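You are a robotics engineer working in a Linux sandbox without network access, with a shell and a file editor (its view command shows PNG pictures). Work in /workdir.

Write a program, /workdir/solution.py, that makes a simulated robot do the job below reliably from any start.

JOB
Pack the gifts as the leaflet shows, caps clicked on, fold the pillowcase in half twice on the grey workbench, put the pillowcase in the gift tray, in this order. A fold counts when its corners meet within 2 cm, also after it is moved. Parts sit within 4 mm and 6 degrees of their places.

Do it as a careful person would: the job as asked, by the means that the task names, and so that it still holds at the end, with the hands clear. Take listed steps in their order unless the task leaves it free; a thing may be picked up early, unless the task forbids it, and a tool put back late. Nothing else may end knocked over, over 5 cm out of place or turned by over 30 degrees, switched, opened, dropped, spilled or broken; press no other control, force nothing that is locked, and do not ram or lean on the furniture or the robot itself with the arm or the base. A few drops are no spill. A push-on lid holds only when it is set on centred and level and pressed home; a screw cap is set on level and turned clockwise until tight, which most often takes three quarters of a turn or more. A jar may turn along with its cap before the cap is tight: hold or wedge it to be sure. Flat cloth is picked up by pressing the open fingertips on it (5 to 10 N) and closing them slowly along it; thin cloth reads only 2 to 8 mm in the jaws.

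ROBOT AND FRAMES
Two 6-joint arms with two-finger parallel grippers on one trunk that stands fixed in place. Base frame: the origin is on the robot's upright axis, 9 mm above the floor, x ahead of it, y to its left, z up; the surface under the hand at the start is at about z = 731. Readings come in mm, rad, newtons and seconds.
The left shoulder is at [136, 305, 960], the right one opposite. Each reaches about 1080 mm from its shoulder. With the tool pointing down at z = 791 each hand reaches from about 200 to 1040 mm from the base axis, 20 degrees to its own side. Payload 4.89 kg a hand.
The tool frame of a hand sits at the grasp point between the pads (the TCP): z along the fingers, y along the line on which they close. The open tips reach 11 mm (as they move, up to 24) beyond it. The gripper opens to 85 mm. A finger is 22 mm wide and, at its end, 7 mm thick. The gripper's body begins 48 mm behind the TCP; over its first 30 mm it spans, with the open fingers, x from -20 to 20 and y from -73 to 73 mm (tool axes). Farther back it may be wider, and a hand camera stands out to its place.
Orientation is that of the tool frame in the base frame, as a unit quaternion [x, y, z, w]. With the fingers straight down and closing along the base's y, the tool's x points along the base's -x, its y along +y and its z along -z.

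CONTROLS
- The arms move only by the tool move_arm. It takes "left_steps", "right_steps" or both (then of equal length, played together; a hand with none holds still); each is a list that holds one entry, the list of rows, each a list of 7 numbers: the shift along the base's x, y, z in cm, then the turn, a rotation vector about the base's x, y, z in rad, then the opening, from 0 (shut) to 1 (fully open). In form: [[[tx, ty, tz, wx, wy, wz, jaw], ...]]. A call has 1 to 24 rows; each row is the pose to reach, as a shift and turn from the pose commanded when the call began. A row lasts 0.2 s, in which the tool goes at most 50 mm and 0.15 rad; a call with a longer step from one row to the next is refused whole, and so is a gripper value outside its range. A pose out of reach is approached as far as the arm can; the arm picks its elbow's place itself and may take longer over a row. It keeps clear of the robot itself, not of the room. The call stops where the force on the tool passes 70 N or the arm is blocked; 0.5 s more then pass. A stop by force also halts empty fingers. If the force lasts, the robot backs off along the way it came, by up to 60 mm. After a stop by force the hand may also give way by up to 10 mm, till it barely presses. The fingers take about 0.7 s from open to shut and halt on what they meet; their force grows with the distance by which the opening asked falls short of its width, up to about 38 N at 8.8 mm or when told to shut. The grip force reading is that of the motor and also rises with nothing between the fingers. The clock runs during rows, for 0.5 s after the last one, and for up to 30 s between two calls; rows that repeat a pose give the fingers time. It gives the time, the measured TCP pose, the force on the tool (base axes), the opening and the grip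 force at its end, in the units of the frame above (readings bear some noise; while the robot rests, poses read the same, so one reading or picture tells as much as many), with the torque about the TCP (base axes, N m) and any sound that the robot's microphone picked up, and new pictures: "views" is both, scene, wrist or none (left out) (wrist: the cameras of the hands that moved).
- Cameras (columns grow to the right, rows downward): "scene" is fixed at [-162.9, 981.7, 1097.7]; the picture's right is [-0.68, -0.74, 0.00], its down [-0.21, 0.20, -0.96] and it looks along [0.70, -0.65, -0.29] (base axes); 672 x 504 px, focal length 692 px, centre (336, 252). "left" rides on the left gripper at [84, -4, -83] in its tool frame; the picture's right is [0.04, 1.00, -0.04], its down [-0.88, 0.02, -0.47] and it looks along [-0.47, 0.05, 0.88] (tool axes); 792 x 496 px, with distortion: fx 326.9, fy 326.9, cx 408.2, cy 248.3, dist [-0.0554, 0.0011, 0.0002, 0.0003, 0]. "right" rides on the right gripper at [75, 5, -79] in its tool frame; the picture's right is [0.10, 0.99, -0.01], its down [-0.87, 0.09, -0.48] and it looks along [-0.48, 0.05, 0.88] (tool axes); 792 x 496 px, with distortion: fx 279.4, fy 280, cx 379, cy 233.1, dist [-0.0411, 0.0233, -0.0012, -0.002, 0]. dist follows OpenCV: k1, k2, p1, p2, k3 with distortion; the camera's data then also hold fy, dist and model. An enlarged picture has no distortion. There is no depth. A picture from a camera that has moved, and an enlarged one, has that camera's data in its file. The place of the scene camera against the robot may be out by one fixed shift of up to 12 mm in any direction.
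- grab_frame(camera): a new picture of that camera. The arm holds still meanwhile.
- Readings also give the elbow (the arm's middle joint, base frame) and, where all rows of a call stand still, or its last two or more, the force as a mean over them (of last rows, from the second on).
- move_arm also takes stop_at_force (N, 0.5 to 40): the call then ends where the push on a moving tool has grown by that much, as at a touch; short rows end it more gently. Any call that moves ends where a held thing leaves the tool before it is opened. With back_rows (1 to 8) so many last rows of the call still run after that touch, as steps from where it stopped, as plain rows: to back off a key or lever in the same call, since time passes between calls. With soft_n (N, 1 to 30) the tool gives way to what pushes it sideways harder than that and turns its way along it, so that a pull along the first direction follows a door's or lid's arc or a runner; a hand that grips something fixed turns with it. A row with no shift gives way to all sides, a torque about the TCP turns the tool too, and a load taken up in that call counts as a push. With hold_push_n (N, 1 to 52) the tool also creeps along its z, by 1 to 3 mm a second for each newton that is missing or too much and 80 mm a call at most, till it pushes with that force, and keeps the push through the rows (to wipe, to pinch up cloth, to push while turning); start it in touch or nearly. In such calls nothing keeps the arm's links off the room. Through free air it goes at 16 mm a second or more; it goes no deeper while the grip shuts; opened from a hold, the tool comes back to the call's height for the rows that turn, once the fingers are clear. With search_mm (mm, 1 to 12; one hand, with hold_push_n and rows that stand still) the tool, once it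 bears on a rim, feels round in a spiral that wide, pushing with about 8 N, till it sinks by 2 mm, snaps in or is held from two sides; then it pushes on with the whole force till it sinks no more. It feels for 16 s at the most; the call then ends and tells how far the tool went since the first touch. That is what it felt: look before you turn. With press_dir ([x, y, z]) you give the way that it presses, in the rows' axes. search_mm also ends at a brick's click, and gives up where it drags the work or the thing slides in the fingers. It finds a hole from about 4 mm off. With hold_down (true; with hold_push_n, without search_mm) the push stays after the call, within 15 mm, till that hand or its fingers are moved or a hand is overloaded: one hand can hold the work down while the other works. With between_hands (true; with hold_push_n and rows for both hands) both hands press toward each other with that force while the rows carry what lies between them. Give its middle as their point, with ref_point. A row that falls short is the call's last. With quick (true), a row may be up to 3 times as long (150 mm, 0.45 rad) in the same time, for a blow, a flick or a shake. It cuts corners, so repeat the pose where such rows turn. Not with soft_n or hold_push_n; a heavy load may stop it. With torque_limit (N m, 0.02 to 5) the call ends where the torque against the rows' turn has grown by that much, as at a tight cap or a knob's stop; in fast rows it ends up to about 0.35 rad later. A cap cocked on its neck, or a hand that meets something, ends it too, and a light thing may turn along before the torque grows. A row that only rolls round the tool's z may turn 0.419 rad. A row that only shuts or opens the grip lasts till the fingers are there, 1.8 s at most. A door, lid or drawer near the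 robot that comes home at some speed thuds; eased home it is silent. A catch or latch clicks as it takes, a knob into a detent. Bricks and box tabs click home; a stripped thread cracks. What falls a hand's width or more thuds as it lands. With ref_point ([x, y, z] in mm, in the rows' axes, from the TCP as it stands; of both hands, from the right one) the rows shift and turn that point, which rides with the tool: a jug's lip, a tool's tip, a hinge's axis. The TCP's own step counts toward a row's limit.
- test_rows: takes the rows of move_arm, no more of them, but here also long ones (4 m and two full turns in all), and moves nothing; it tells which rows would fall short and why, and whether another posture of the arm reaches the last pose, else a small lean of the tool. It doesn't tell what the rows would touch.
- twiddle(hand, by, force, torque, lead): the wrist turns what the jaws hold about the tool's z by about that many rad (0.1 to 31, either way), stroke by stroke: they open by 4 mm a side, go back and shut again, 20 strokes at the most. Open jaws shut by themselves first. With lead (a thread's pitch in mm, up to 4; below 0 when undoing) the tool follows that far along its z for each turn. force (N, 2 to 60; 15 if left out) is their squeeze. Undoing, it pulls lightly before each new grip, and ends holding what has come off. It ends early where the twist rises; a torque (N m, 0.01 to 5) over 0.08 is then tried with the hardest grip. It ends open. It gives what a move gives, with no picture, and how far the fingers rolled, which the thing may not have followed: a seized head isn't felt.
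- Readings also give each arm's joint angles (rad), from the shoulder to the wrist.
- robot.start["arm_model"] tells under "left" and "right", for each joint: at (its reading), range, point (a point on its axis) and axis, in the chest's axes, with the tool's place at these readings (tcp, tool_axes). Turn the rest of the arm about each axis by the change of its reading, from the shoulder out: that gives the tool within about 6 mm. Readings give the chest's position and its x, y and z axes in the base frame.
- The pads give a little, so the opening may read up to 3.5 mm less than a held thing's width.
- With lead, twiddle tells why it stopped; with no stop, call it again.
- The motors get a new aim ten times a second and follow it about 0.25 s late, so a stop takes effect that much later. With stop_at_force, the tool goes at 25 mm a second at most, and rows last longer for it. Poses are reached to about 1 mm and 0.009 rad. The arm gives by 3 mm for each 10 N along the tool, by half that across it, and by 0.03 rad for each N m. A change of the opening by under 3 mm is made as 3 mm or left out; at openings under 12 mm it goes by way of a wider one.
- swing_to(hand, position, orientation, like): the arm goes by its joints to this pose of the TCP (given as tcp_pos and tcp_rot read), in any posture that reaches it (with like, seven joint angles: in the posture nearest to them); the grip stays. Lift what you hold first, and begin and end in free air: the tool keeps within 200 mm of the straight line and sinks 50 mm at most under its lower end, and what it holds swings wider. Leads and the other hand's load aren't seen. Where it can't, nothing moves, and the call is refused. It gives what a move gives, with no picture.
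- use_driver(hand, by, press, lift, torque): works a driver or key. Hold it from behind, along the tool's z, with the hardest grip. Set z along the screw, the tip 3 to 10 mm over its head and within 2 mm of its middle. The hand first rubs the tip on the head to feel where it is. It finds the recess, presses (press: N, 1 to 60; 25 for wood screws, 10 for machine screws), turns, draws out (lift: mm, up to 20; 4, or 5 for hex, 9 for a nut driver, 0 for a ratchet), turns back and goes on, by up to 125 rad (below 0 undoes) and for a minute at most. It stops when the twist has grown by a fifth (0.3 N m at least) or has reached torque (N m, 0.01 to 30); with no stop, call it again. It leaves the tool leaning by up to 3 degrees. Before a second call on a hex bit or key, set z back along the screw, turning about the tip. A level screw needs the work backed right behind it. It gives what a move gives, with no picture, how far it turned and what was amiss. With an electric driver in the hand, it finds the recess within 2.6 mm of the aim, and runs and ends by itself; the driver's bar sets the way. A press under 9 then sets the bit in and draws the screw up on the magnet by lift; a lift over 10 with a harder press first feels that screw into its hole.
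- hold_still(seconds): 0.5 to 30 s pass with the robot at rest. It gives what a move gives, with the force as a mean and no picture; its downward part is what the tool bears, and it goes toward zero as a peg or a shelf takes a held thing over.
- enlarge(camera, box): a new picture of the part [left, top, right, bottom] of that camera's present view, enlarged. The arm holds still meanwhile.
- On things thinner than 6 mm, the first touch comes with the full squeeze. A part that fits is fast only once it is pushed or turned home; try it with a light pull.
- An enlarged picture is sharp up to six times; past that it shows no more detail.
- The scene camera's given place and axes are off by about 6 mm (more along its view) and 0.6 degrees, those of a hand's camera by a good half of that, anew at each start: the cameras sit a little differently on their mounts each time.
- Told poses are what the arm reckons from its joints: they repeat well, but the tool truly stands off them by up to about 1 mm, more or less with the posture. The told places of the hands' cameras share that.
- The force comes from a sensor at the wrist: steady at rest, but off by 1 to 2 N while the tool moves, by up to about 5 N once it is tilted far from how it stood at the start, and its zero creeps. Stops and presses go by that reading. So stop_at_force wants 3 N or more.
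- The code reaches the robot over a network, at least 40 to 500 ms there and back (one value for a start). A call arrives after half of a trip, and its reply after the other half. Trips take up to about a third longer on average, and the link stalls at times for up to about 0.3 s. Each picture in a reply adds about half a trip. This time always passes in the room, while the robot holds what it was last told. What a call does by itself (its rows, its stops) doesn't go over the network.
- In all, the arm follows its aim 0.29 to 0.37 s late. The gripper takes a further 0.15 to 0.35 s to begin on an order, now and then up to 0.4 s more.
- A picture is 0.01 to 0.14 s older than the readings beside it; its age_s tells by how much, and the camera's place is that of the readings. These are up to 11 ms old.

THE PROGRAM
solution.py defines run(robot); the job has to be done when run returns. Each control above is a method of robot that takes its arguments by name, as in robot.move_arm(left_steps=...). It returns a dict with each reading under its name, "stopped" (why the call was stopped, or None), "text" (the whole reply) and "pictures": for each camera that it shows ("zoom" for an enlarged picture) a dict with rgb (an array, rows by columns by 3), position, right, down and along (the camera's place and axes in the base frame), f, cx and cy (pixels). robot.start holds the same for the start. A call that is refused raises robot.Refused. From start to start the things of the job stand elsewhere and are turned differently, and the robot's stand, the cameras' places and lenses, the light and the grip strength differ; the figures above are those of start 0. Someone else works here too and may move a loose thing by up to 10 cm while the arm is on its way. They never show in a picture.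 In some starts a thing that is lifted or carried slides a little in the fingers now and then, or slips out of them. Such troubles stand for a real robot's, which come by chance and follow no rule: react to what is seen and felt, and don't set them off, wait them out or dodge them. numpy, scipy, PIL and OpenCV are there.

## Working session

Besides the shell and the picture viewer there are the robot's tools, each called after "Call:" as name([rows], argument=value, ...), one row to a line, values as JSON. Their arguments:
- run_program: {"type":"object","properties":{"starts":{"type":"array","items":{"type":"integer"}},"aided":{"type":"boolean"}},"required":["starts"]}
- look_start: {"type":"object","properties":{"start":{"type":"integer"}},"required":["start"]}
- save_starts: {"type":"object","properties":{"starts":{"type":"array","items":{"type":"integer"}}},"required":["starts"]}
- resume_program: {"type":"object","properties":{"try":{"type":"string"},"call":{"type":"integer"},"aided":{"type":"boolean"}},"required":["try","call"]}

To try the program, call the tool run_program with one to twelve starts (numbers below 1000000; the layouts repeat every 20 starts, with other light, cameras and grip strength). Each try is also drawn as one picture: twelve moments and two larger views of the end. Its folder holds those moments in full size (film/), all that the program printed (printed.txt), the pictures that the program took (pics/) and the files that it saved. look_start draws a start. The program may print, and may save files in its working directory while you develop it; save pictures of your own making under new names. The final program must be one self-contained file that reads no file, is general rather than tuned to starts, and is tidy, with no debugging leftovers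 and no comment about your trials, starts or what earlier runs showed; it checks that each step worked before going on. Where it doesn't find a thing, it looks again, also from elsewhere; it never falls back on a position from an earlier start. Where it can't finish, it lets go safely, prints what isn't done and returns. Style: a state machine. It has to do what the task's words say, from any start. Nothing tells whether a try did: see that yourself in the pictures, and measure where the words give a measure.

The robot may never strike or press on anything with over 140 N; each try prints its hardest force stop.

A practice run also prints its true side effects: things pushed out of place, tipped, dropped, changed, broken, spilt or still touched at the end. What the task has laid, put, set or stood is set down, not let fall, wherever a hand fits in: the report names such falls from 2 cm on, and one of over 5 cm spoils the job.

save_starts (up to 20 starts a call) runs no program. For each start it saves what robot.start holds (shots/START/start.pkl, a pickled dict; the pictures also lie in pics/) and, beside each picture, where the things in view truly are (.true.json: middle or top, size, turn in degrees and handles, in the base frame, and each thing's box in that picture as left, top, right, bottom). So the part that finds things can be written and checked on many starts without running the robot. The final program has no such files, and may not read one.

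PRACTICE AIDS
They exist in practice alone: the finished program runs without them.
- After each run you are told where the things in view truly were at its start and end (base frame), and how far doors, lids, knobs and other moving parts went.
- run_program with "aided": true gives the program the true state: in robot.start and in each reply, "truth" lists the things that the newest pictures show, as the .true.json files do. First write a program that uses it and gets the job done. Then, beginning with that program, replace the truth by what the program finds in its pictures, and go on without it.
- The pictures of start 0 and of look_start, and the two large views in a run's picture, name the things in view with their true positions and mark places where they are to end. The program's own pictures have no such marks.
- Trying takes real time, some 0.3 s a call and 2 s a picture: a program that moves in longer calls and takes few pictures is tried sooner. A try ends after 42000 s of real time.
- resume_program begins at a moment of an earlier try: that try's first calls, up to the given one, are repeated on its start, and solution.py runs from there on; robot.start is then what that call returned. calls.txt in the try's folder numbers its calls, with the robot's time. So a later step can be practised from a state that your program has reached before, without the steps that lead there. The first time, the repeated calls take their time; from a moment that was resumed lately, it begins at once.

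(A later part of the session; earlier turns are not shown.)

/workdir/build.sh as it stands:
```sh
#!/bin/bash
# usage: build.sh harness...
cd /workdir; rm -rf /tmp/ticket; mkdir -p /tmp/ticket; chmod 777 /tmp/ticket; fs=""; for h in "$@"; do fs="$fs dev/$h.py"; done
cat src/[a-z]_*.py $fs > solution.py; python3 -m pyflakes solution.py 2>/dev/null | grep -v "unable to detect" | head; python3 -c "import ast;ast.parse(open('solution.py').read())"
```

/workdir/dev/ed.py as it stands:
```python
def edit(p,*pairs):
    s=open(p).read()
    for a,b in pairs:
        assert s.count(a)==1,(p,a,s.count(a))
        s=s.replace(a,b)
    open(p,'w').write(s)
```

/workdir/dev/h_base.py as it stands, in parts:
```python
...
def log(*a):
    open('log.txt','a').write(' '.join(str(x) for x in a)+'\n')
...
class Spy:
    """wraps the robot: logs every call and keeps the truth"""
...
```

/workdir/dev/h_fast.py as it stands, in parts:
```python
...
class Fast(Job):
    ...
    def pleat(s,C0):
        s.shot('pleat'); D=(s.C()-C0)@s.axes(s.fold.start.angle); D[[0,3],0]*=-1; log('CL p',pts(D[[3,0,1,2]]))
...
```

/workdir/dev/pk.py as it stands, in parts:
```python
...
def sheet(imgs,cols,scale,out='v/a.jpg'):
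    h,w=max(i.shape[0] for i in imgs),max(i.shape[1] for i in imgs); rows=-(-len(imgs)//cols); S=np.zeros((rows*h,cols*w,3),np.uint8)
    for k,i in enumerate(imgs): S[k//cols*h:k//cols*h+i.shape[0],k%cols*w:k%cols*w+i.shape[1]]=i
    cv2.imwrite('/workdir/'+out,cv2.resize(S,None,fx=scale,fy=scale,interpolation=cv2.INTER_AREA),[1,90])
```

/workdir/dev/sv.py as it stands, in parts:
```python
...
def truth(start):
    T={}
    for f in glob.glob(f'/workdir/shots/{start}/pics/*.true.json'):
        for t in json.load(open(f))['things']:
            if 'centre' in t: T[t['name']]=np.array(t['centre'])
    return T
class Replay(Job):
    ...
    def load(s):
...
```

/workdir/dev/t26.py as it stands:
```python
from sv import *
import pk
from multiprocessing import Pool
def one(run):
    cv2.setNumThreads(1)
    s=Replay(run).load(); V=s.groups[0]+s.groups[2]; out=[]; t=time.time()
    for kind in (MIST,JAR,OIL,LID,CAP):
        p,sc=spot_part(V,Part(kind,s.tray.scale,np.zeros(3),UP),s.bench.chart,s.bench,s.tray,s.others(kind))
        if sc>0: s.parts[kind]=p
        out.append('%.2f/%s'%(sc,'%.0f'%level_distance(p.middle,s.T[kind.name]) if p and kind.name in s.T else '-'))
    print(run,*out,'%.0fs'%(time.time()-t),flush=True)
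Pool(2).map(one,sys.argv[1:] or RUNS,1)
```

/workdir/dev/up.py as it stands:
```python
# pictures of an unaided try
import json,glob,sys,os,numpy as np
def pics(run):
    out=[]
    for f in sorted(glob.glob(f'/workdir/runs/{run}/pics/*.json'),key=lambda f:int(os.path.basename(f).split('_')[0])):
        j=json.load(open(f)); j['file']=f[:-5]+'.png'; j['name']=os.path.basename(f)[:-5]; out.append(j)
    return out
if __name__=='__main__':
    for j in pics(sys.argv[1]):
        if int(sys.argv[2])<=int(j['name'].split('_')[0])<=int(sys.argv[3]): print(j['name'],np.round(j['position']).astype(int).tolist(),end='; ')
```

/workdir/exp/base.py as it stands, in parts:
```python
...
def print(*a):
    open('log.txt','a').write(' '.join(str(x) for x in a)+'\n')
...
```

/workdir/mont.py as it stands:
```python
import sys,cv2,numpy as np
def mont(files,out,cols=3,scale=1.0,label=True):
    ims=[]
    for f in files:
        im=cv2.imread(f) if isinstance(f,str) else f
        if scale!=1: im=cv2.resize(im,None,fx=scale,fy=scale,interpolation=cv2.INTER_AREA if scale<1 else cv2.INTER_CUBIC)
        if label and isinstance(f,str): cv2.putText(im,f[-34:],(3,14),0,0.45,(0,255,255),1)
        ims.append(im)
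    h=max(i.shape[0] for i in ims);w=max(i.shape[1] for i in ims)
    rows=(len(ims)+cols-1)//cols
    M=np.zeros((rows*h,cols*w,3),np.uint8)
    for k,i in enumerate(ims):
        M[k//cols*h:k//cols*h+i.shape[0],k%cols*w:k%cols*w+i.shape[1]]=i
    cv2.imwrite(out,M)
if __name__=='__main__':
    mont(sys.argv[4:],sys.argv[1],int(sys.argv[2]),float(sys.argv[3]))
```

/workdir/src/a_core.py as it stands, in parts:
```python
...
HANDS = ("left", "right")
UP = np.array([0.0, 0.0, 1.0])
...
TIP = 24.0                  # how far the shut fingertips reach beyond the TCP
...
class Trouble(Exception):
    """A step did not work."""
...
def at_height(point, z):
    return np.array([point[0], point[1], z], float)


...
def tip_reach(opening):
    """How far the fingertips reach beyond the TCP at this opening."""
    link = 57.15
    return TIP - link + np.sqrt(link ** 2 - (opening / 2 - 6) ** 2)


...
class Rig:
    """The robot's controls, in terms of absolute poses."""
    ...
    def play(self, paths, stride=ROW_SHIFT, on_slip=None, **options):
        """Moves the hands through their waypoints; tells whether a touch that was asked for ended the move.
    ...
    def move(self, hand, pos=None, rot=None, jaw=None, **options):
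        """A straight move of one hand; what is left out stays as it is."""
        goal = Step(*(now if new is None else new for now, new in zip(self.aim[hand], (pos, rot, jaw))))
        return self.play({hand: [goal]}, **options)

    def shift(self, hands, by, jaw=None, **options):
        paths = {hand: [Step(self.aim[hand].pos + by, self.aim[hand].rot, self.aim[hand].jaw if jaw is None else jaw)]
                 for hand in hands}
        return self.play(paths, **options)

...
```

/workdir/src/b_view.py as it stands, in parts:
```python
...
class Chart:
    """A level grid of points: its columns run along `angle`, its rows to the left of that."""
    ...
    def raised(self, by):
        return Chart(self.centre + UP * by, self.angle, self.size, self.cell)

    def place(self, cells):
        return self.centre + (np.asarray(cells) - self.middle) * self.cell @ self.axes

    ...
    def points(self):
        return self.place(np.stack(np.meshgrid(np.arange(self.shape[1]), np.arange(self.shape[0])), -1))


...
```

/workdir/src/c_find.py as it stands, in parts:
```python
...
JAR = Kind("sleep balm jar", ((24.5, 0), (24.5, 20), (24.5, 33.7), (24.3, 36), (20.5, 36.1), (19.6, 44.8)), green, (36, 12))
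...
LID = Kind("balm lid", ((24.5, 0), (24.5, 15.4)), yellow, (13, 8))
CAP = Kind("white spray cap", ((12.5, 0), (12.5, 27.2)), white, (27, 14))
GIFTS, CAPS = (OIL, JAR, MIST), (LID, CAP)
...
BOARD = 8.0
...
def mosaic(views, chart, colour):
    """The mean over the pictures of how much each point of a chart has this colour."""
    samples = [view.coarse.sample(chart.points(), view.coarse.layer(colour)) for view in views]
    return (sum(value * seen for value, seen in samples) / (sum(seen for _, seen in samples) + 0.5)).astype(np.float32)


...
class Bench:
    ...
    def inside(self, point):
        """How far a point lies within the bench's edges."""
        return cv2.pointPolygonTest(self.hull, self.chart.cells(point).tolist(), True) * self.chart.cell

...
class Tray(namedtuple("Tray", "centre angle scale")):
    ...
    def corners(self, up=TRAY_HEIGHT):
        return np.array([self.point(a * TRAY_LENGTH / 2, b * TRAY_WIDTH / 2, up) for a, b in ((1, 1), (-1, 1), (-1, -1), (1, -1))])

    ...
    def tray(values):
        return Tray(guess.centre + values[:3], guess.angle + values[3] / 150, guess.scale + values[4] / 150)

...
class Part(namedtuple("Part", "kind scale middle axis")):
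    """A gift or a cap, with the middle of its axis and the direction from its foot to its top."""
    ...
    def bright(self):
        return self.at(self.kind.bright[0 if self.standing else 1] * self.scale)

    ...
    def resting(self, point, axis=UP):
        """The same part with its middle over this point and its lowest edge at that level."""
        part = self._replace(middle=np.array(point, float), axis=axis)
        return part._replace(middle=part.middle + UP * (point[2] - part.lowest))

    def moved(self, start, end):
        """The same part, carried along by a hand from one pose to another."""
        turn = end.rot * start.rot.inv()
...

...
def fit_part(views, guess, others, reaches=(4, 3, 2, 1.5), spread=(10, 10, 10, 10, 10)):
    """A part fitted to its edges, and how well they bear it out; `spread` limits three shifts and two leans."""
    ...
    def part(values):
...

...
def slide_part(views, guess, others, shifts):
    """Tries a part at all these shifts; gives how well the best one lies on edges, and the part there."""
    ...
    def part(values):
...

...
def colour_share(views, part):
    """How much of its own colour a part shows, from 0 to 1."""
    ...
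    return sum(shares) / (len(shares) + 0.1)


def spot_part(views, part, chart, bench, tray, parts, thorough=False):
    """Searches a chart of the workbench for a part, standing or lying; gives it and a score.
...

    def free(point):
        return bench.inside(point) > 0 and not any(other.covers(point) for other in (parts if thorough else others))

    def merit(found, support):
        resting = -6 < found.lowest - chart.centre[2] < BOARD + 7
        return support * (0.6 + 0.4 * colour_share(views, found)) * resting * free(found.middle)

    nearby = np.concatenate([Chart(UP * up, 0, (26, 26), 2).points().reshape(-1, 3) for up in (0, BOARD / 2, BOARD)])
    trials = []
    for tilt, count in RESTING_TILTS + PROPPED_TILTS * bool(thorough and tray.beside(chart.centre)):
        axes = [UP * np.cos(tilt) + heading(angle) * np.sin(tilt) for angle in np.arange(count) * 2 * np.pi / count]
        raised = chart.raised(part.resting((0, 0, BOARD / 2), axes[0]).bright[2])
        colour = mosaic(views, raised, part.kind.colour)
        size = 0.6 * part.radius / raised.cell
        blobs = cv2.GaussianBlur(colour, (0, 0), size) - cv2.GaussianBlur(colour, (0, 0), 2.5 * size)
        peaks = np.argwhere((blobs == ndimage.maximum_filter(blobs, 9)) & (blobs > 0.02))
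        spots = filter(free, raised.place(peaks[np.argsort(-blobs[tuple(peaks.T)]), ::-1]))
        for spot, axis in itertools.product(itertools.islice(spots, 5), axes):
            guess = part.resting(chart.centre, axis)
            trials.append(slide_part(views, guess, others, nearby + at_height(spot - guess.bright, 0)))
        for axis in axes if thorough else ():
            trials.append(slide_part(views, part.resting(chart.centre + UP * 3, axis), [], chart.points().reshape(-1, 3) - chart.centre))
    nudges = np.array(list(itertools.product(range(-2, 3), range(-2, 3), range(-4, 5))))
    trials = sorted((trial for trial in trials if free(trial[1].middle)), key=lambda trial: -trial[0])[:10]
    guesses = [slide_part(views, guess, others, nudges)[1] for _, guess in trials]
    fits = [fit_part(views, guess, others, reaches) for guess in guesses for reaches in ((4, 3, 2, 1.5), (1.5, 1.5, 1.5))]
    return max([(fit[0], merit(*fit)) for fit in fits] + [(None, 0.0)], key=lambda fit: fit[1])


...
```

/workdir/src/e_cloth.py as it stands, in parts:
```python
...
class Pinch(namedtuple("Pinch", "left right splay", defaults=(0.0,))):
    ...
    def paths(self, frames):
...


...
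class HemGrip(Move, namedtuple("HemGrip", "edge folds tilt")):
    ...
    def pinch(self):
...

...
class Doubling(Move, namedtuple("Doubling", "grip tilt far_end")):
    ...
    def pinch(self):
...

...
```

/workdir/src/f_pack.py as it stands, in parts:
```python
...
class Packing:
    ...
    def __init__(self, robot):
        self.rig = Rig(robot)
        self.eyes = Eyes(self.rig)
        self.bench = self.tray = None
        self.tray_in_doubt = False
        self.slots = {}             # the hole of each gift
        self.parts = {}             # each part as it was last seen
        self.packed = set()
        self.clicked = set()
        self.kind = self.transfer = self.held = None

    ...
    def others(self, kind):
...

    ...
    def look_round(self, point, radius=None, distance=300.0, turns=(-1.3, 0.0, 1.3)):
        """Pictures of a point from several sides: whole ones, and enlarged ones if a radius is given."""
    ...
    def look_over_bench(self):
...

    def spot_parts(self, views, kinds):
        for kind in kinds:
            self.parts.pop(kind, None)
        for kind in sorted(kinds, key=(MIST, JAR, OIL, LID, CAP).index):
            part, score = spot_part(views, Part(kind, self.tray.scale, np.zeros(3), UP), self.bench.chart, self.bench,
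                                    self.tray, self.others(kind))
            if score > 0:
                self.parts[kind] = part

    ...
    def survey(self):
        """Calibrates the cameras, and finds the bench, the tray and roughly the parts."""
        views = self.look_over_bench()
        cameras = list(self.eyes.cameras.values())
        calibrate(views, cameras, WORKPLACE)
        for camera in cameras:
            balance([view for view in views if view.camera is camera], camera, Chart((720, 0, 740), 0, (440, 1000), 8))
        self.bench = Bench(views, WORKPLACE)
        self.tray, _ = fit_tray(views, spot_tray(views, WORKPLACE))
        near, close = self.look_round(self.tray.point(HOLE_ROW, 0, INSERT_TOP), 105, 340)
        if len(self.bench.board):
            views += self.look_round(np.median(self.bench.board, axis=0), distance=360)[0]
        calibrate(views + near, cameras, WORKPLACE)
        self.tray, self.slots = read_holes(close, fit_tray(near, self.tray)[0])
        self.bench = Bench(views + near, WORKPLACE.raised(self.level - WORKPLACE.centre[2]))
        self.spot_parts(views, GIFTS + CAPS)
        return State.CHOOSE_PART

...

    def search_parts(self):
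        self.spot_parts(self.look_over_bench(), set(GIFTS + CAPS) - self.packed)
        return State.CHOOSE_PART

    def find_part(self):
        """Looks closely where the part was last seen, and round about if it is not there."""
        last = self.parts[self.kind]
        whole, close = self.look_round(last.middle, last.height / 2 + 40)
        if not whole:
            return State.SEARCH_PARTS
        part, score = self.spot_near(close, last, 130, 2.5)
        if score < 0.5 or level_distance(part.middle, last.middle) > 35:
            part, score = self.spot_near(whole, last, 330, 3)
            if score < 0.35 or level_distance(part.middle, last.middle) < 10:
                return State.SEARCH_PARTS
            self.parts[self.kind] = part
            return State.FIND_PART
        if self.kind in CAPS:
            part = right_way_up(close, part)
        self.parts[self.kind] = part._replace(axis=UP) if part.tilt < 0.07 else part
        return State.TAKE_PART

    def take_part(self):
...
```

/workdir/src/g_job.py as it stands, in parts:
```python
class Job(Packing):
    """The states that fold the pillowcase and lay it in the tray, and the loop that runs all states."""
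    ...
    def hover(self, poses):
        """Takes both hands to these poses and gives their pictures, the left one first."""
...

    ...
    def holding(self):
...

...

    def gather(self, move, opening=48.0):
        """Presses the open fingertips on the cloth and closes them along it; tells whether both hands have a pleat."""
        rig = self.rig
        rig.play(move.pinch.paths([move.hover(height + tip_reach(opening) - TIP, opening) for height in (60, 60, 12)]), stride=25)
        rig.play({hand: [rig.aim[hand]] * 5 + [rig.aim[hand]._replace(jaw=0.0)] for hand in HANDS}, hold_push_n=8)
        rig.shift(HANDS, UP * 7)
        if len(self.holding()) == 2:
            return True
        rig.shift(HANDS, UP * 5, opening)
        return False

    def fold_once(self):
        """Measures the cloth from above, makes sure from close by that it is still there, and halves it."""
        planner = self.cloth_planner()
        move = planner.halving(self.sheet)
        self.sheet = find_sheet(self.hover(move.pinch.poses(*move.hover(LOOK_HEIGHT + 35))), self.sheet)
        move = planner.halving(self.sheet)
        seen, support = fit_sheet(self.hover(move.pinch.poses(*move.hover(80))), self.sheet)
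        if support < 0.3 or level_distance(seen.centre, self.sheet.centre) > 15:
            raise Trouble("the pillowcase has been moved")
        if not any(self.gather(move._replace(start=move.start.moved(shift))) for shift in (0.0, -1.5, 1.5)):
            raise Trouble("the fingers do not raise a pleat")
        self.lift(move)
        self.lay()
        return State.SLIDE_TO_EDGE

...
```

View /workdir/v/a.jpg

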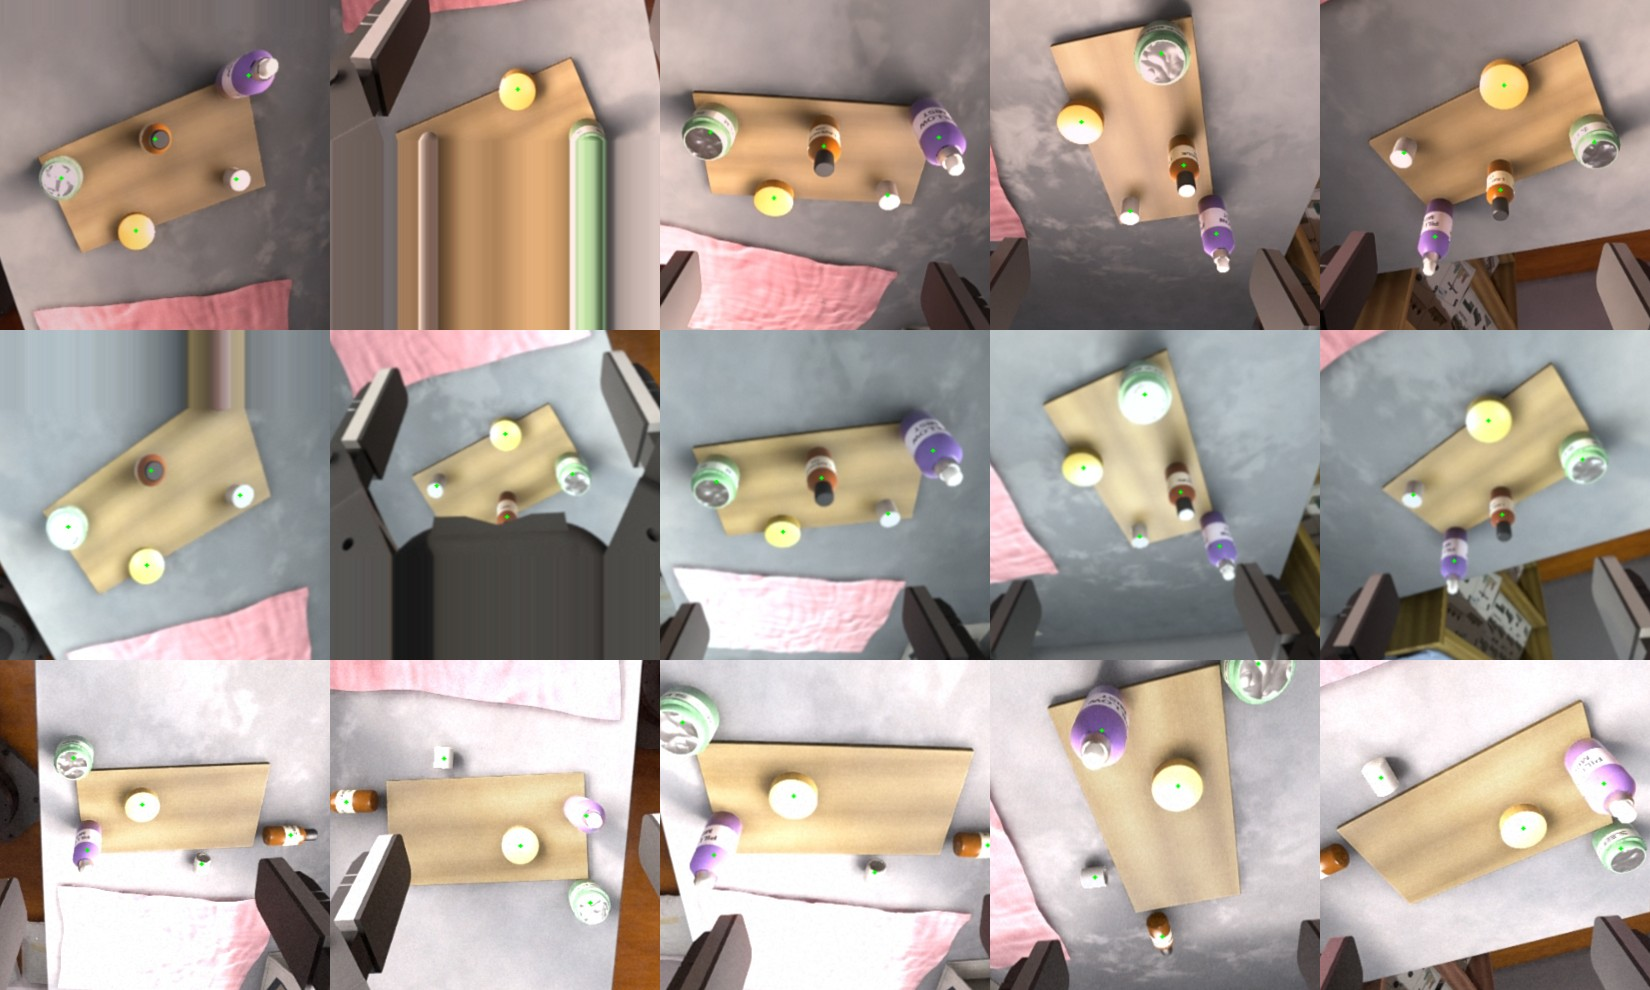

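```bash
cd /workdir/dev; cat > t28.py <<'E'
from sv import *
np.set_printoptions(precision=2)
for run in sys.argv[1:]:
    s=Replay(run).load(); V=s.groups[0]+s.groups[2]; print(run,s.level,s.tray.scale)
    for k in (JAR,LID,CAP):
        p=Part(k,s.tray.scale,s.T[k.name],UP); f,sup=fit_part(V,p,[s.tray])
        print(' ',k.name,'inside %.0f'%s.bench.inside(p.middle),f.middle-p.middle,'sup %.2f col %.2f low %.1f'%(sup,colour_share(V,f),f.lowest-s.level),np.array([fit_part([v],f,[s.tray],(1.5,),(.1,)*5)[1] for v in V]))
    print(s.bench.chart.place(s.bench.hull[:,0])[:,:2].round().astype(int).tolist())
E
python3 t28.py 059_start5000 063_start6000 059_start5016
```

```text
059_start5000 730.6348050236471 1.003001598203411
  sleep balm jar inside 121 [ 0.32  0.27 -0.11] sup 0.60 col 0.94 low 7.5 [0.55 0.   0.63 0.18 0.68 0.   0.54 0.   0.67 0.73 0.63]
  balm lid inside 203 [ 0.43 -0.29 -0.75] sup 0.80 col 0.99 low 7.8 [0.7  0.   0.86 0.6  0.79 0.   0.85 0.   0.86 0.86 0.89]
  white spray cap inside 257 [ 0.66  0.03 -0.79] sup 0.74 col 0.98 low 7.8 [0.   0.   0.75 0.27 0.   0.   0.4  0.   0.82 0.8  0.92]
[[1118, 840], [1110, 848], [1002, 848], [906, 832], [850, 820], [674, 776], [342, 692], [334, 684], [394, 428], [538, -176], [562, -276], [590, -392], [610, -472], [614, -476], [1054, -848], [1110, -848], [1118, -840]]
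063_start6000 729.9877744773969 1.0022417001900674
  sleep balm jar inside 119 [-0.62 -0.55 -0.24] sup 0.50 col 0.77 low 7.5 [0.51 0.   0.46 0.19 0.64 0.   0.46 0.   0.51 0.64 0.57]
  balm lid inside 201 [-0.27 -0.54 -2.12] sup 0.72 col 0.99 low 7.1 [0.61 0.   0.75 0.61 0.67 0.   0.72 0.   0.8  0.76 0.81]
  white spray cap inside 259 [-0.39  0.1  -1.32] sup 0.63 col 0.83 low 7.8 [0.   0.   0.7  0.08 0.   0.   0.71 0.   0.83 0.72 0.8 ]
[[1118, 840], [1110, 848], [1018, 848], [994, 844], [838, 812], [666, 776], [350, 692], [342, 688], [338, 684], [338, 680], [346, 644], [686, -828], [690, -844], [694, -848], [1110, -848], [1118, -840]]
059_start5016 750.0210620963528 0.9575688703595114
  sleep balm jar inside 43 [ 0.63 -0.78 -2.51] sup 0.61 col 0.86 low -3.3 [0.63 0.   0.66 0.22 0.73 0.   0.6  0.   0.67 0.77 0.63]
  balm lid inside 139 [ 0.39 -1.24 -2.6 ] sup 0.72 col 0.72 low 4.2 [0.73 0.51 0.71 0.67 0.73 0.   0.75 0.   0.76 0.86 0.86]
  white spray cap inside 248 [ 0.92 -0.22 -3.79] sup 0.32 col 0.92 low -7.6 [0.3  0.32 0.3  0.43 0.38 0.18 0.43 0.   0.32 0.35 0.24]
[[1118, 456], [1106, 468], [842, 532], [506, 580], [486, 580], [482, 576], [478, 556], [250, -736], [234, -828], [234, -848], [1110, -848], [1118, -840]]
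```

```bash
cd /workdir/dev; cat > t29.py <<'E'
from sv import *
import pk
np.set_printoptions(precision=2)
run,name=sys.argv[1:3]; k=getattr(pk,name)
s=Replay(run).load(); V=s.groups[0]+s.groups[2]
f=pk.slide_part
def g(views,guess,others,shifts):
    r=f(views,guess,others,shifts)
    if guess.tilt<.01 or len(shifts)==225: print(len(shifts),'from',guess.middle-s.T[k.name],'to',r[1].middle-s.T[k.name],'%.2f'%r[0],'tilt %.2f'%guess.tilt)
    return r
pk.slide_part=g
print(spot_part(V,Part(k,s.tray.scale,np.zeros(3),UP),s.bench.chart,s.bench,s.tray,[])[1])
ch=s.bench.chart.raised(Part(k,s.tray.scale,np.zeros(3),UP).resting((0,0,4)).bright[2])
m=mosaic(V,ch,k.colour); M=[m]+[mosaic([v],ch,k.colour)*1.5 for v in V]
sheet([cv2.cvtColor((np.clip(x,0,1)*255).astype(np.uint8),8) for x in M],6,1)
E
python3 t29.py 059_start5000 LID;python3 t29.py 063_start6000 CAP
```

```text
507 from [  41.   -443.     -8.64] to [-3.    7.   -8.64] 0.25 tilt 0.00
507 from [  41.   -443.     -8.64] to [-89.    29.    -8.64] 0.12 tilt 0.00
225 from [-1.    7.71 -2.91] to [ 0.    5.71 -2.91] 0.34 tilt 0.24
225 from [-4.09  2.09  1.09] to [-2.09  0.09  1.09] 0.51 tilt 0.24
225 from [-3.91 10.09 -2.91] to [-1.91  8.09 -6.91] 0.22 tilt 0.24
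225 from [-3.    7.   -8.64] to [-1.    5.   -4.64] 0.40 tilt 3.14
225 from [-3.    7.   -8.64] to [-1.    5.   -4.64] 0.40 tilt 0.00
225 from [-3.71  3.    1.09] to [-1.71  1.   -0.91] 0.52 tilt 0.24
225 from [-9.   -2.7   8.21] to [-7.   -4.7   4.21] 0.10 tilt 1.57
225 from [-9.   -3.3   8.21] to [-7.   -5.3   4.21] 0.10 tilt 1.57
225 from [-6.29 11.   -2.91] to [-4.29  9.   -5.91] 0.19 tilt 0.24
225 from [-7.09 -4.71  8.21] to [-5.09 -6.71  4.21] 0.05 tilt 1.57
0.7985875
507 from [ -78.   -522.     -9.38] to [ 4.   14.   -1.38] 0.07 tilt 0.00
507 from [ -78.   -522.     -9.38] to [-212.    -12.     -9.38] 0.10 tilt 0.00
507 from [ -78.   -522.     -9.38] to [ 322.   -428.     -1.38] 0.10 tilt 0.00
507 from [ -78.   -522.     -9.38] to [-124.   -658.     -9.38] 0.09 tilt 0.00
507 from [ -78.   -522.     -9.38] to [ 316.   -330.     -9.38] 0.04 tilt 0.00
225 from [-103.88  -76.38  -10.48] to [-105.88  -78.38   -6.48] 0.13 tilt 1.57
225 from [-104.12  -75.62  -10.48] to [-106.12  -77.62   -6.48] 0.14 tilt 1.57
225 from [-106.24  -73.68   -6.48] to [-108.24  -74.68   -6.48] 0.19 tilt 1.57
225 from [-105.76  -74.32   -6.48] to [-107.76  -75.32   -6.48] 0.18 tilt 1.57
225 from [-104.    -79.6   -10.48] to [-106.    -81.6   -10.48] 0.11 tilt 1.57
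225 from [-104.    -78.4   -10.48] to [-106.    -76.4    -9.48] 0.11 tilt 1.57
225 from [-104.    -76.     -9.38] to [-106.    -78.    -13.38] 0.25 tilt 3.14
225 from [-108.32  -71.76   -6.48] to [-109.32  -73.76   -5.48] 0.18 tilt 1.57
225 from [-107.68  -70.24   -2.48] to [-108.68  -72.24   -6.48] 0.17 tilt 1.57
225 from [-103.62  -77.88  -10.48] to [-105.62  -79.88  -11.48] 0.08 tilt 1.57
0.23195124
```

```bash
cd /workdir/dev; python3 - <<'E'
from ed import edit
edit('/workdir/src/c_find.py',
('''    nearby = np.concatenate([Chart(UP * up, 0, (26, 26), 2).points().reshape(-1, 3) for up in (0, BOARD / 2, BOARD)])
''','''    doubt = 26 if thorough else 50          # pictures from afar smear a part's colour over the bench behind it
    nearby = np.concatenate([Chart(UP * up, 0, (doubt, doubt), 2).points().reshape(-1, 3) for up in (0, BOARD / 2, BOARD)])
'''))
E
OMP_NUM_THREADS=1 python3 t26.py > /tmp/t26.txt 2>&1 &
sleep 575; cat /tmp/t26.txt
```

```text
059_start5000 0.14/632 0.32/8 0.31/3 0.80/1 0.30/459 42s
059_start5001 0.39/1 0.53/1 0.59/1 0.82/1 0.73/1 50s
059_start5002 0.37/1 0.35/4 0.61/1 0.76/1 0.78/1 47s
059_start5003 0.37/3 0.65/0 0.47/1 0.80/1 0.83/0 53s
059_start5004 0.31/6 0.59/2 0.55/0 0.79/1 0.76/1 43s
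059_start5005 0.36/3 0.58/1 0.48/2 0.84/1 0.73/2 51s
059_start5006 0.55/1 0.50/1 0.55/1 0.72/2 0.68/2 50s
059_start5007 0.56/1 0.42/2 0.46/1 0.73/2 0.76/1 54s
059_start5012 0.60/1 0.61/1 0.58/1 0.76/1 0.70/1 55s
059_start5014 0.39/2 0.57/2 0.57/1 0.79/2 0.38/6 44s
059_start5016 0.34/1 0.34/11 0.33/5 0.65/1 0.55/2 56s
059_start5018 0.27/9 0.38/7 0.44/1 0.75/1 0.76/1 45s
063_start6000 0.10/61 0.28/8 0.11/1027 0.72/1 0.21/429 47s
063_start6001 0.41/3 0.55/0 0.53/1 0.68/0 0.70/1 47s
063_start6008 0.17/594 0.36/5 0.30/2 0.67/2 0.78/2 46s
063_start6009 0.52/1 0.57/0 0.33/24 0.73/1 0.72/1 47s
063_start6010 0.32/5 0.37/1 0.52/1 0.79/1 0.69/1 46s
063_start6011 0.22/9 0.33/5 0.43/0 0.74/1 0.73/0 47s
063_start6013 0.12/5 0.64/1 0.44/1 0.77/1 0.29/9 40s
063_start6015 0.33/2 0.48/2 0.35/6 0.65/1 0.73/2 43s
063_start6017 0.26/26 0.56/1 0.51/1 0.69/0 0.42/2 44s
063_start6019 0.34/10 0.48/1 0.61/1 0.76/0 0.35/3 43s
```

```bash
cd /workdir/dev; cp ../src_bak_063/c_find.py ../src/c_find.py; python3 - <<'E'
from ed import edit
edit('/workdir/src/c_find.py',
('''            trials.append(slide_part(views, guess, others, nearby + at_height(spot - guess.bright, 0)))
''','''            trials.append(slide_part(views, guess._replace(middle=guess.middle + at_height(spot - guess.bright, 0)), others, nearby))
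'''))
E
OMP_NUM_THREADS=1 timeout 575 python3 t26.py
```

```text
059_start5000 0.64/0 0.62/0 0.64/1 0.80/1 0.74/1 23s
059_start5001 0.59/2 0.61/1 0.59/1 0.82/1 0.73/1 29s
059_start5002 0.59/1 0.60/0 0.61/1 0.76/1 0.78/1 26s
059_start5003 0.56/1 0.65/0 0.61/1 0.80/1 0.83/0 29s
059_start5004 0.64/1 0.60/2 0.57/1 0.79/1 0.76/1 26s
059_start5005 0.57/0 0.63/1 0.65/2 0.83/1 0.73/2 26s
059_start5006 0.55/1 0.51/2 0.55/1 0.72/2 0.68/1 27s
059_start5007 0.56/1 0.56/2 0.52/1 0.73/2 0.74/1 30s
059_start5012 0.60/1 0.61/1 0.58/1 0.75/1 0.70/1 31s
059_start5014 0.55/2 0.57/2 0.58/1 0.79/2 0.78/2 26s
059_start5016 0.47/1 0.62/1 0.54/1 0.23/9 0.55/2 30s
059_start5018 0.54/1 0.69/1 0.61/0 0.75/1 0.76/1 26s
063_start6000 0.44/1 0.50/1 0.43/1 0.72/1 0.60/0 26s
063_start6001 0.58/1 0.56/0 0.53/1 0.68/0 0.70/1 28s
063_start6008 0.58/2 0.50/1 0.59/1 0.68/2 0.78/2 27s
063_start6009 0.52/1 0.57/0 0.50/1 0.73/1 0.73/1 28s
063_start6010 0.54/1 0.53/1 0.53/1 0.79/1 0.70/1 26s
063_start6011 0.49/1 0.57/1 0.48/1 0.74/1 0.73/0 26s
063_start6013 0.62/0 0.64/1 0.62/1 0.77/1 0.82/0 21s
063_start6015 0.54/2 0.53/1 0.50/2 0.65/1 0.73/2 26s
063_start6017 0.53/1 0.57/1 0.58/0 0.69/0 0.80/1 24s
063_start6019 0.59/1 0.58/0 0.61/1 0.76/0 0.80/0 22s
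```

```bash
cd /workdir/dev; python3 - <<'E'
from ed import edit
edit('/workdir/src/f_pack.py',
('''        self.packed = set()
''','''        self.phantoms = []          # sightings of the part in hand that a close look did not bear out
        self.packed = set()
'''.replace("the part in hand","the sought part")),
('''    def spot_parts(self, views, kinds):
''','''    def look_at_board(self):
        return self.look_round(np.median(self.bench.board, axis=0), distance=360)[0] if len(self.bench.board) else []

    def spot_parts(self, views, kinds):
'''),
('''                                    self.tray, self.others(kind))
            if score > 0:''','''                                    self.tray, self.others(kind) + self.phantoms * (kind is self.kind))
            if score > 0:'''),
('''        if len(self.bench.board):
            views += self.look_round(np.median(self.bench.board, axis=0), distance=360)[0]
''','''        views += self.look_at_board()
'''),
('''    def search_parts(self):
        self.spot_parts(self.look_over_bench(), set(GIFTS + CAPS) - self.packed)
''','''    def search_parts(self):
        """Searches the whole bench, except where the part has been sought in vain."""
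        if self.kind in self.parts:
            self.phantoms.append(self.parts[self.kind])
        self.spot_parts(self.look_over_bench() + self.look_at_board(), set(GIFTS + CAPS) - self.packed)
'''),
('''        self.parts[self.kind] = part._replace(axis=UP) if part.tilt < 0.07 else part
''','''        self.parts[self.kind] = part._replace(axis=UP) if part.tilt < 0.07 else part
        self.phantoms.clear()
'''))
edit('/workdir/src/g_job.py',
('''    def gather(self, move, opening=48.0):
        """Presses the open fingertips on the cloth and closes them along it; tells whether both hands have a pleat."""
        rig = self.rig
        rig.play(move.pinch.paths([move.hover(height + tip_reach(opening) - TIP, opening) for height in (60, 60, 12)]), stride=25)
        rig.play({hand: [rig.aim[hand]] * 5 + [rig.aim[hand]._replace(jaw=0.0)] for hand in HANDS}, hold_push_n=8)
        rig.shift(HANDS, UP * 7)
        if len(self.holding()) == 2:
            return True
        rig.shift(HANDS, UP * 5, opening)
        return False
''','''    def stroke(self, hands, jaw, push):
        """Presses the fingertips on the cloth, allowing for the drift of the force sensors, and shuts or opens them along it."""
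        rig = self.rig
        drift = np.clip(max(rig.reading[hand + "_contact_force"][2] for hand in hands), -1, 3)
        rig.play({hand: [rig.aim[hand]] * 5 + [rig.aim[hand]._replace(jaw=jaw)] for hand in hands}, hold_push_n=float(push + drift))
        rig.shift(hands, UP * 7)

    def gather(self, move, opening=48.0):
        """Raises a pleat in each hand. A hand whose fingers only slide over the cloth presses harder the next time."""
        descent = move.pinch.paths([move.hover(height + tip_reach(opening) - TIP, opening) for height in (60, 60, 12)])
        empty = HANDS
        for push in (8.5, 10, 12, 15):
            self.rig.play({hand: descent[hand] for hand in empty}, stride=25)
            self.stroke(empty, 0.0, push)
            empty = [hand for hand in HANDS if hand not in self.holding()]
            if not empty:
                return
        if hands := self.holding():
            self.stroke(hands, opening, 8.5)
        raise Trouble("the fingers do not raise a pleat")
'''),
('''        if not any(self.gather(move._replace(start=move.start.moved(shift))) for shift in (0.0, -1.5, 1.5)):
            raise Trouble("the fingers do not raise a pleat")
''','''        self.gather(move)
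'''))
E
cat > h_g1.py <<'E'
def run(robot):
    s=Spy(robot); rig=Rig(s); J=Job.__new__(Job); J.rig=rig
    for h in HANDS: rig.aim[h]=rig.aim[h]._replace(jaw=48.0)
    home=dict(rig.aim)
    def show(t):
        for h in HANDS: s.grab_frame(camera=h)
        log(t,s.corners().tolist(),s.truth['pillowcase']['top_z'])
    J.stroke(HANDS,0.0,6.0); show('one')
    J.stroke(J.holding(),48.0,8.5); rig.shift(HANDS,UP*40); show('spread')
    rig.play({h:[home[h]]*2 for h in HANDS},stride=25)
    J.stroke(HANDS,0.0,8.5); show('both')
E
cd ..; ./build.sh h_base h_g1
```

```text
(no output)
```

Call:
resume_program(try="063_start6008", call=288, aided=true)

```text
start 6008: the program ran to its end; ended at 793 s after 14 calls; force stops 0; side effects: gt case is still touched; picture: runs/068_start6008/film.png
truly, at the start (base frame, mm): pillow mist bottle middle [598.0, 461.0, 810.0], turned 132.0 degrees; sleep balm jar middle [416.0, 514.0, 777.0], turned -55.0 degrees; lavender oil bottle middle [451.0, 429.0, 798.0], turned -88.0 degrees; white spray cap middle [553.0, 418.0, 772.0], turned -125.0 degrees; balm lid middle [656.0, 378.0, 766.0], turned 75.0 degrees; pillowcase middle [612.0, 130.0, 750.0], its own corners [[399.0, 278.0, 750.0], [412.0, -23.0, 750.0], [815.0, -11.0, 752.0], [802.0, 290.0, 750.0]], 100% lying open; grey workbench top [787.0, 110.0, 750.0], turned -87.0 degrees; gift tray top [570.0, -237.0, 753.0], turned -87.0 degrees; small gift board middle [560.0, 448.0, 754.0], turned -95.0 degrees
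truly, at the end (base frame, mm): pillow mist bottle middle [733.0, -155.0, 805.0], turned 87.0 degrees; sleep balm jar middle [738.0, -228.0, 776.0], turned -34.0 degrees; lavender oil bottle middle [740.0, -300.0, 793.0], turned -88.0 degrees; white spray cap middle [733.0, -155.0, 850.0], turned -143.0 degrees; balm lid middle [738.0, -228.0, 798.0], turned 105.0 degrees; pillowcase middle [612.0, 129.0, 752.0], its own corners [[421.0, 278.0, 751.0], [433.0, -24.0, 750.0], [796.0, -13.0, 753.0], [782.0, 287.0, 751.0]], 93% lying open; grey workbench top [787.0, 110.0, 750.0], turned -87.0 degrees; gift tray top [570.0, -237.0, 753.0], turned -87.0 degrees; small gift board middle [560.0, 448.0, 754.0], turned -95.0 degrees; gift tray middle [610.0, -235.0, 769.0], turned -87.0 degrees; gift set leaflet middle [1027.0, -101.0, 891.0], turned -85.0 degrees; welder parts board middle [737.0, 107.0, 387.0], turned -87.0 degrees
```

```bash
cd /workdir; cat runs/066_start6008/log.txt | cut -c1-250 | sed 's/ T\[[^]]*\]//g'
```

```text
cat: runs/066_start6008/log.txt: No such file or directory
```

```bash
cd /workdir; ls runs | tail -4; cat runs/068_start6008/log.txt | cut -c1-250 | sed 's/ T\[[^]]*\]//g'
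```

```text
063_start6019
064_start6008
065_start6008
068_start6008
  [1] t=770.1 real=15 {'hold_push_n': 7.5} l:[603.9, 263.1, 774.5] F[-0.9, -0.3, 6.1] o0.0 g18.5 r:[612.6, 6.5, 775.2] F[-0.2, -1.3, 9.0] o3.2 g2.4  
  [2] t=772.2 real=20  l:[603.7, 262.9, 779.1] F[-0.1, -0.7, 1.4] o0.0 g18.7 r:[612.8, 6.1, 778.2] F[1.1, 0.1, 0.6] o2.5 g23.4  
one [[400.0, 264.0, 751.0], [436.0, -36.0, 750.0], [795.0, -24.0, 753.0], [803.0, 277.0, 751.0]] 770.0
  [5] t=776.5 real=33 {'hold_push_n': 9.1} r:[612.3, 6.0, 776.0] F[1.3, -0.2, 0.2] o47.9 g0.0  
  [6] t=777.9 real=34  r:[612.0, 5.6, 783.4] F[1.0, 0.2, 0.2] o47.9 g0.0  
  [7] t=779.3 real=36  l:[604.0, 263.1, 819.8] F[0.5, -0.2, 1.0] o0.0 g18.3 r:[612.2, 5.9, 823.3] F[1.3, -0.7, 0.5] o47.5 g0.1  
spread [[399.0, 274.0, 751.0], [415.0, -27.0, 750.0], [812.0, -16.0, 753.0], [802.0, 285.0, 751.0]] 757.0
  [10] t=782.7 real=38  l:[604.6, 262.9, 782.4] F[0.1, -0.7, 0.9] o48.2 g0.1 r:[613.5, 6.5, 781.6] F[1.3, -0.2, 0.6] o47.5 g0.1  
  [11] t=789.9 real=56 {'hold_push_n': 9.4} l:[605.0, 262.8, 775.1] F[0.0, -1.1, 9.2] o2.5 g23.0 r:[613.4, 6.3, 775.2] F[-0.5, -0.6, 9.7] o2.5 g7.4  
  [12] t=791.2 real=60  l:[604.1, 263.1, 777.6] F[-0.1, -0.3, 1.6] o2.5 g22.8 r:[613.4, 6.4, 778.3] F[1.6, -0.1, 0.8] o2.5 g6.3  
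both [[421.0, 278.0, 751.0], [433.0, -24.0, 750.0], [796.0, -13.0, 753.0], [782.0, 287.0, 751.0]] 773.0
```

```bash
cd /workdir; ./build.sh h_base h_job x1; cat cl.sh
```

```text
#!/bin/bash
cd /workdir; for d in runs/$1_start${3:-*}; do echo "${d##*start}: $(grep -hE "^C[L$2]" $d/log.txt | sed 's/^C. //' | tr '\n' '|')"; done
```

Call:
run_program(starts=[4,6008,19,6000], aided=true)

```text
start 4: the program ran to its end; ended at 229 s after 110 calls; force stops 0; side effects: none; picture: runs/069_start4/film.png
truly, at the start (base frame, mm): pillow mist bottle middle [480.0, 418.0, 795.0], turned -55.0 degrees; sleep balm jar middle [420.0, 324.0, 759.0], turned -165.0 degrees; lavender oil bottle middle [671.0, 408.0, 784.0], turned -78.0 degrees; white spray cap middle [567.0, 419.0, 759.0], turned 160.0 degrees; balm lid middle [593.0, 349.0, 754.0], turned -82.0 degrees; pillowcase middle [576.0, 43.0, 738.0], its own corners [[369.0, 198.0, 739.0], [372.0, -104.0, 739.0], [774.0, -105.0, 740.0], [772.0, 196.0, 739.0]], 100% lying open; grey workbench top [751.0, 16.0, 738.0], turned -89.0 degrees; gift tray top [525.0, -323.0, 742.0], turned -89.0 degrees; gift tray middle [562.0, -323.0, 757.0], turned -89.0 degrees; small gift board middle [555.0, 390.0, 742.0], turned -106.0 degrees; gift set leaflet middle [945.0, 4.0, 875.0], turned -80.0 degrees
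truly, at the end (base frame, mm): pillow mist bottle middle [480.0, 418.0, 795.0], turned -55.0 degrees; sleep balm jar middle [420.0, 324.0, 759.0], turned -165.0 degrees; lavender oil bottle middle [671.0, 408.0, 784.0], turned -78.0 degrees; white spray cap middle [567.0, 419.0, 759.0], turned 160.0 degrees; balm lid middle [593.0, 349.0, 754.0], turned -82.0 degrees; pillowcase middle [521.0, -322.0, 746.0], its own corners [[424.0, -255.0, 749.0], [428.0, -249.0, 743.0], [424.0, -251.0, 746.0], [429.0, -250.0, 747.0]], 26% lying open; grey workbench top [751.0, 16.0, 738.0], turned -89.0 degrees; gift tray top [525.0, -323.0, 742.0], turned -89.0 degrees; small gift board middle [555.0, 390.0, 742.0], turned -106.0 degrees; gift tray middle [562.0, -323.0, 757.0], turned -89.0 degrees

start 6008: the program ran to its end; ended at 343 s after 134 calls; force stops 0; side effects: none; picture: runs/069_start6008/film.png
truly, at the start (base frame, mm): pillow mist bottle middle [598.0, 461.0, 810.0], turned 132.0 degrees; sleep balm jar middle [416.0, 514.0, 777.0], turned -55.0 degrees; lavender oil bottle middle [451.0, 429.0, 798.0], turned -88.0 degrees; white spray cap middle [553.0, 418.0, 772.0], turned -125.0 degrees; balm lid middle [656.0, 378.0, 766.0], turned 75.0 degrees; pillowcase middle [612.0, 130.0, 750.0], its own corners [[399.0, 278.0, 750.0], [412.0, -23.0, 750.0], [815.0, -11.0, 752.0], [802.0, 290.0, 750.0]], 100% lying open; grey workbench top [787.0, 110.0, 750.0], turned -87.0 degrees; gift tray top [570.0, -237.0, 753.0], turned -87.0 degrees; small gift board middle [560.0, 448.0, 754.0], turned -95.0 degrees
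truly, at the end (base frame, mm): pillow mist bottle middle [598.0, 461.0, 810.0], turned 132.0 degrees; sleep balm jar middle [416.0, 514.0, 777.0], turned -55.0 degrees; lavender oil bottle middle [451.0, 429.0, 798.0], turned -88.0 degrees; white spray cap middle [553.0, 418.0, 772.0], turned -125.0 degrees; balm lid middle [656.0, 378.0, 766.0], turned 75.0 degrees; pillowcase middle [569.0, -236.0, 759.0], its own corners [[461.0, -182.0, 761.0], [476.0, -164.0, 755.0], [472.0, -165.0, 758.0], [476.0, -162.0, 759.0]], 27% lying open; grey workbench top [787.0, 110.0, 750.0], turned -87.0 degrees; gift tray top [570.0, -237.0, 753.0], turned -87.0 degrees; small gift board middle [560.0, 448.0, 754.0], turned -95.0 degrees
TAKE_HEM: the hem does not hang over the edge as it should

start 19: the program ran to its end; ended at 262 s after 108 calls; force stops 0; side effects: none; picture: runs/069_start19/film.png
truly, at the start (base frame, mm): pillow mist bottle middle [602.0, 481.0, 747.0], turned 3.0 degrees; sleep balm jar middle [379.0, 308.0, 755.0], turned 33.0 degrees; lavender oil bottle middle [539.0, 437.0, 768.0], turned 25.0 degrees; white spray cap middle [417.0, 389.0, 751.0], turned -164.0 degrees; balm lid middle [474.0, 436.0, 742.0], turned -97.0 degrees; pillowcase middle [576.0, 67.0, 731.0], its own corners [[359.0, 207.0, 731.0], [382.0, -94.0, 731.0], [784.0, -67.0, 732.0], [761.0, 233.0, 731.0]], 100% lying open; grey workbench top [753.0, 52.0, 730.0], turned -85.0 degrees; gift tray top [550.0, -302.0, 734.0], turned -85.0 degrees; small gift board middle [530.0, 344.0, 734.0], turned -90.0 degrees; gift tray middle [587.0, -299.0, 749.0], turned -85.0 degrees
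truly, at the end (base frame, mm): pillow mist bottle middle [602.0, 481.0, 747.0], turned 3.0 degrees; sleep balm jar middle [379.0, 308.0, 755.0], turned 33.0 degrees; lavender oil bottle middle [539.0, 437.0, 768.0], turned 25.0 degrees; white spray cap middle [417.0, 389.0, 751.0], turned -164.0 degrees; balm lid middle [474.0, 436.0, 742.0], turned -97.0 degrees; pillowcase middle [549.0, -299.0, 738.0], its own corners [[447.0, -242.0, 740.0], [448.0, -235.0, 735.0], [446.0, -237.0, 737.0], [449.0, -236.0, 739.0]], 27% lying open; grey workbench top [753.0, 52.0, 730.0], turned -85.0 degrees; gift tray top [550.0, -302.0, 734.0], turned -85.0 degrees; small gift board middle [530.0, 344.0, 734.0], turned -90.0 degrees

start 6000: the program ran to its end; ended at 227 s after 108 calls; force stops 0; side effects: none; picture: runs/069_start6000/film.png
truly, at the start (base frame, mm): pillow mist bottle middle [691.0, 629.0, 791.0], turned -49.0 degrees; sleep balm jar middle [500.0, 508.0, 761.0], turned 4.0 degrees; lavender oil bottle middle [606.0, 560.0, 779.0], turned 139.0 degrees; white spray cap middle [718.0, 522.0, 753.0], turned -111.0 degrees; balm lid middle [599.0, 443.0, 747.0], turned 126.0 degrees; pillowcase middle [688.0, 192.0, 731.0], its own corners [[452.0, 298.0, 732.0], [520.0, 4.0, 732.0], [914.0, 90.0, 733.0], [846.0, 383.0, 732.0]], 100% lying open; grey workbench top [864.0, 203.0, 731.0], turned -76.0 degrees; gift tray top [715.0, -177.0, 735.0], turned -76.0 degrees; small gift board middle [616.0, 522.0, 735.0], turned -65.0 degrees; gift tray middle [753.0, -168.0, 751.0], turned -76.0 degrees
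truly, at the end (base frame, mm): pillow mist bottle middle [691.0, 629.0, 791.0], turned -49.0 degrees; sleep balm jar middle [500.0, 508.0, 761.0], turned 4.0 degrees; lavender oil bottle middle [606.0, 560.0, 779.0], turned 139.0 degrees; white spray cap middle [718.0, 522.0, 753.0], turned -111.0 degrees; balm lid middle [599.0, 443.0, 747.0], turned 126.0 degrees; pillowcase middle [712.0, -180.0, 740.0], its own corners [[598.0, -136.0, 743.0], [605.0, -133.0, 737.0], [603.0, -132.0, 739.0], [603.0, -130.0, 740.0]], 26% lying open; grey workbench top [864.0, 203.0, 731.0], turned -76.0 degrees; gift tray top [715.0, -177.0, 735.0], turned -76.0 degrees; small gift board middle [616.0, 522.0, 735.0], turned -65.0 degrees
```

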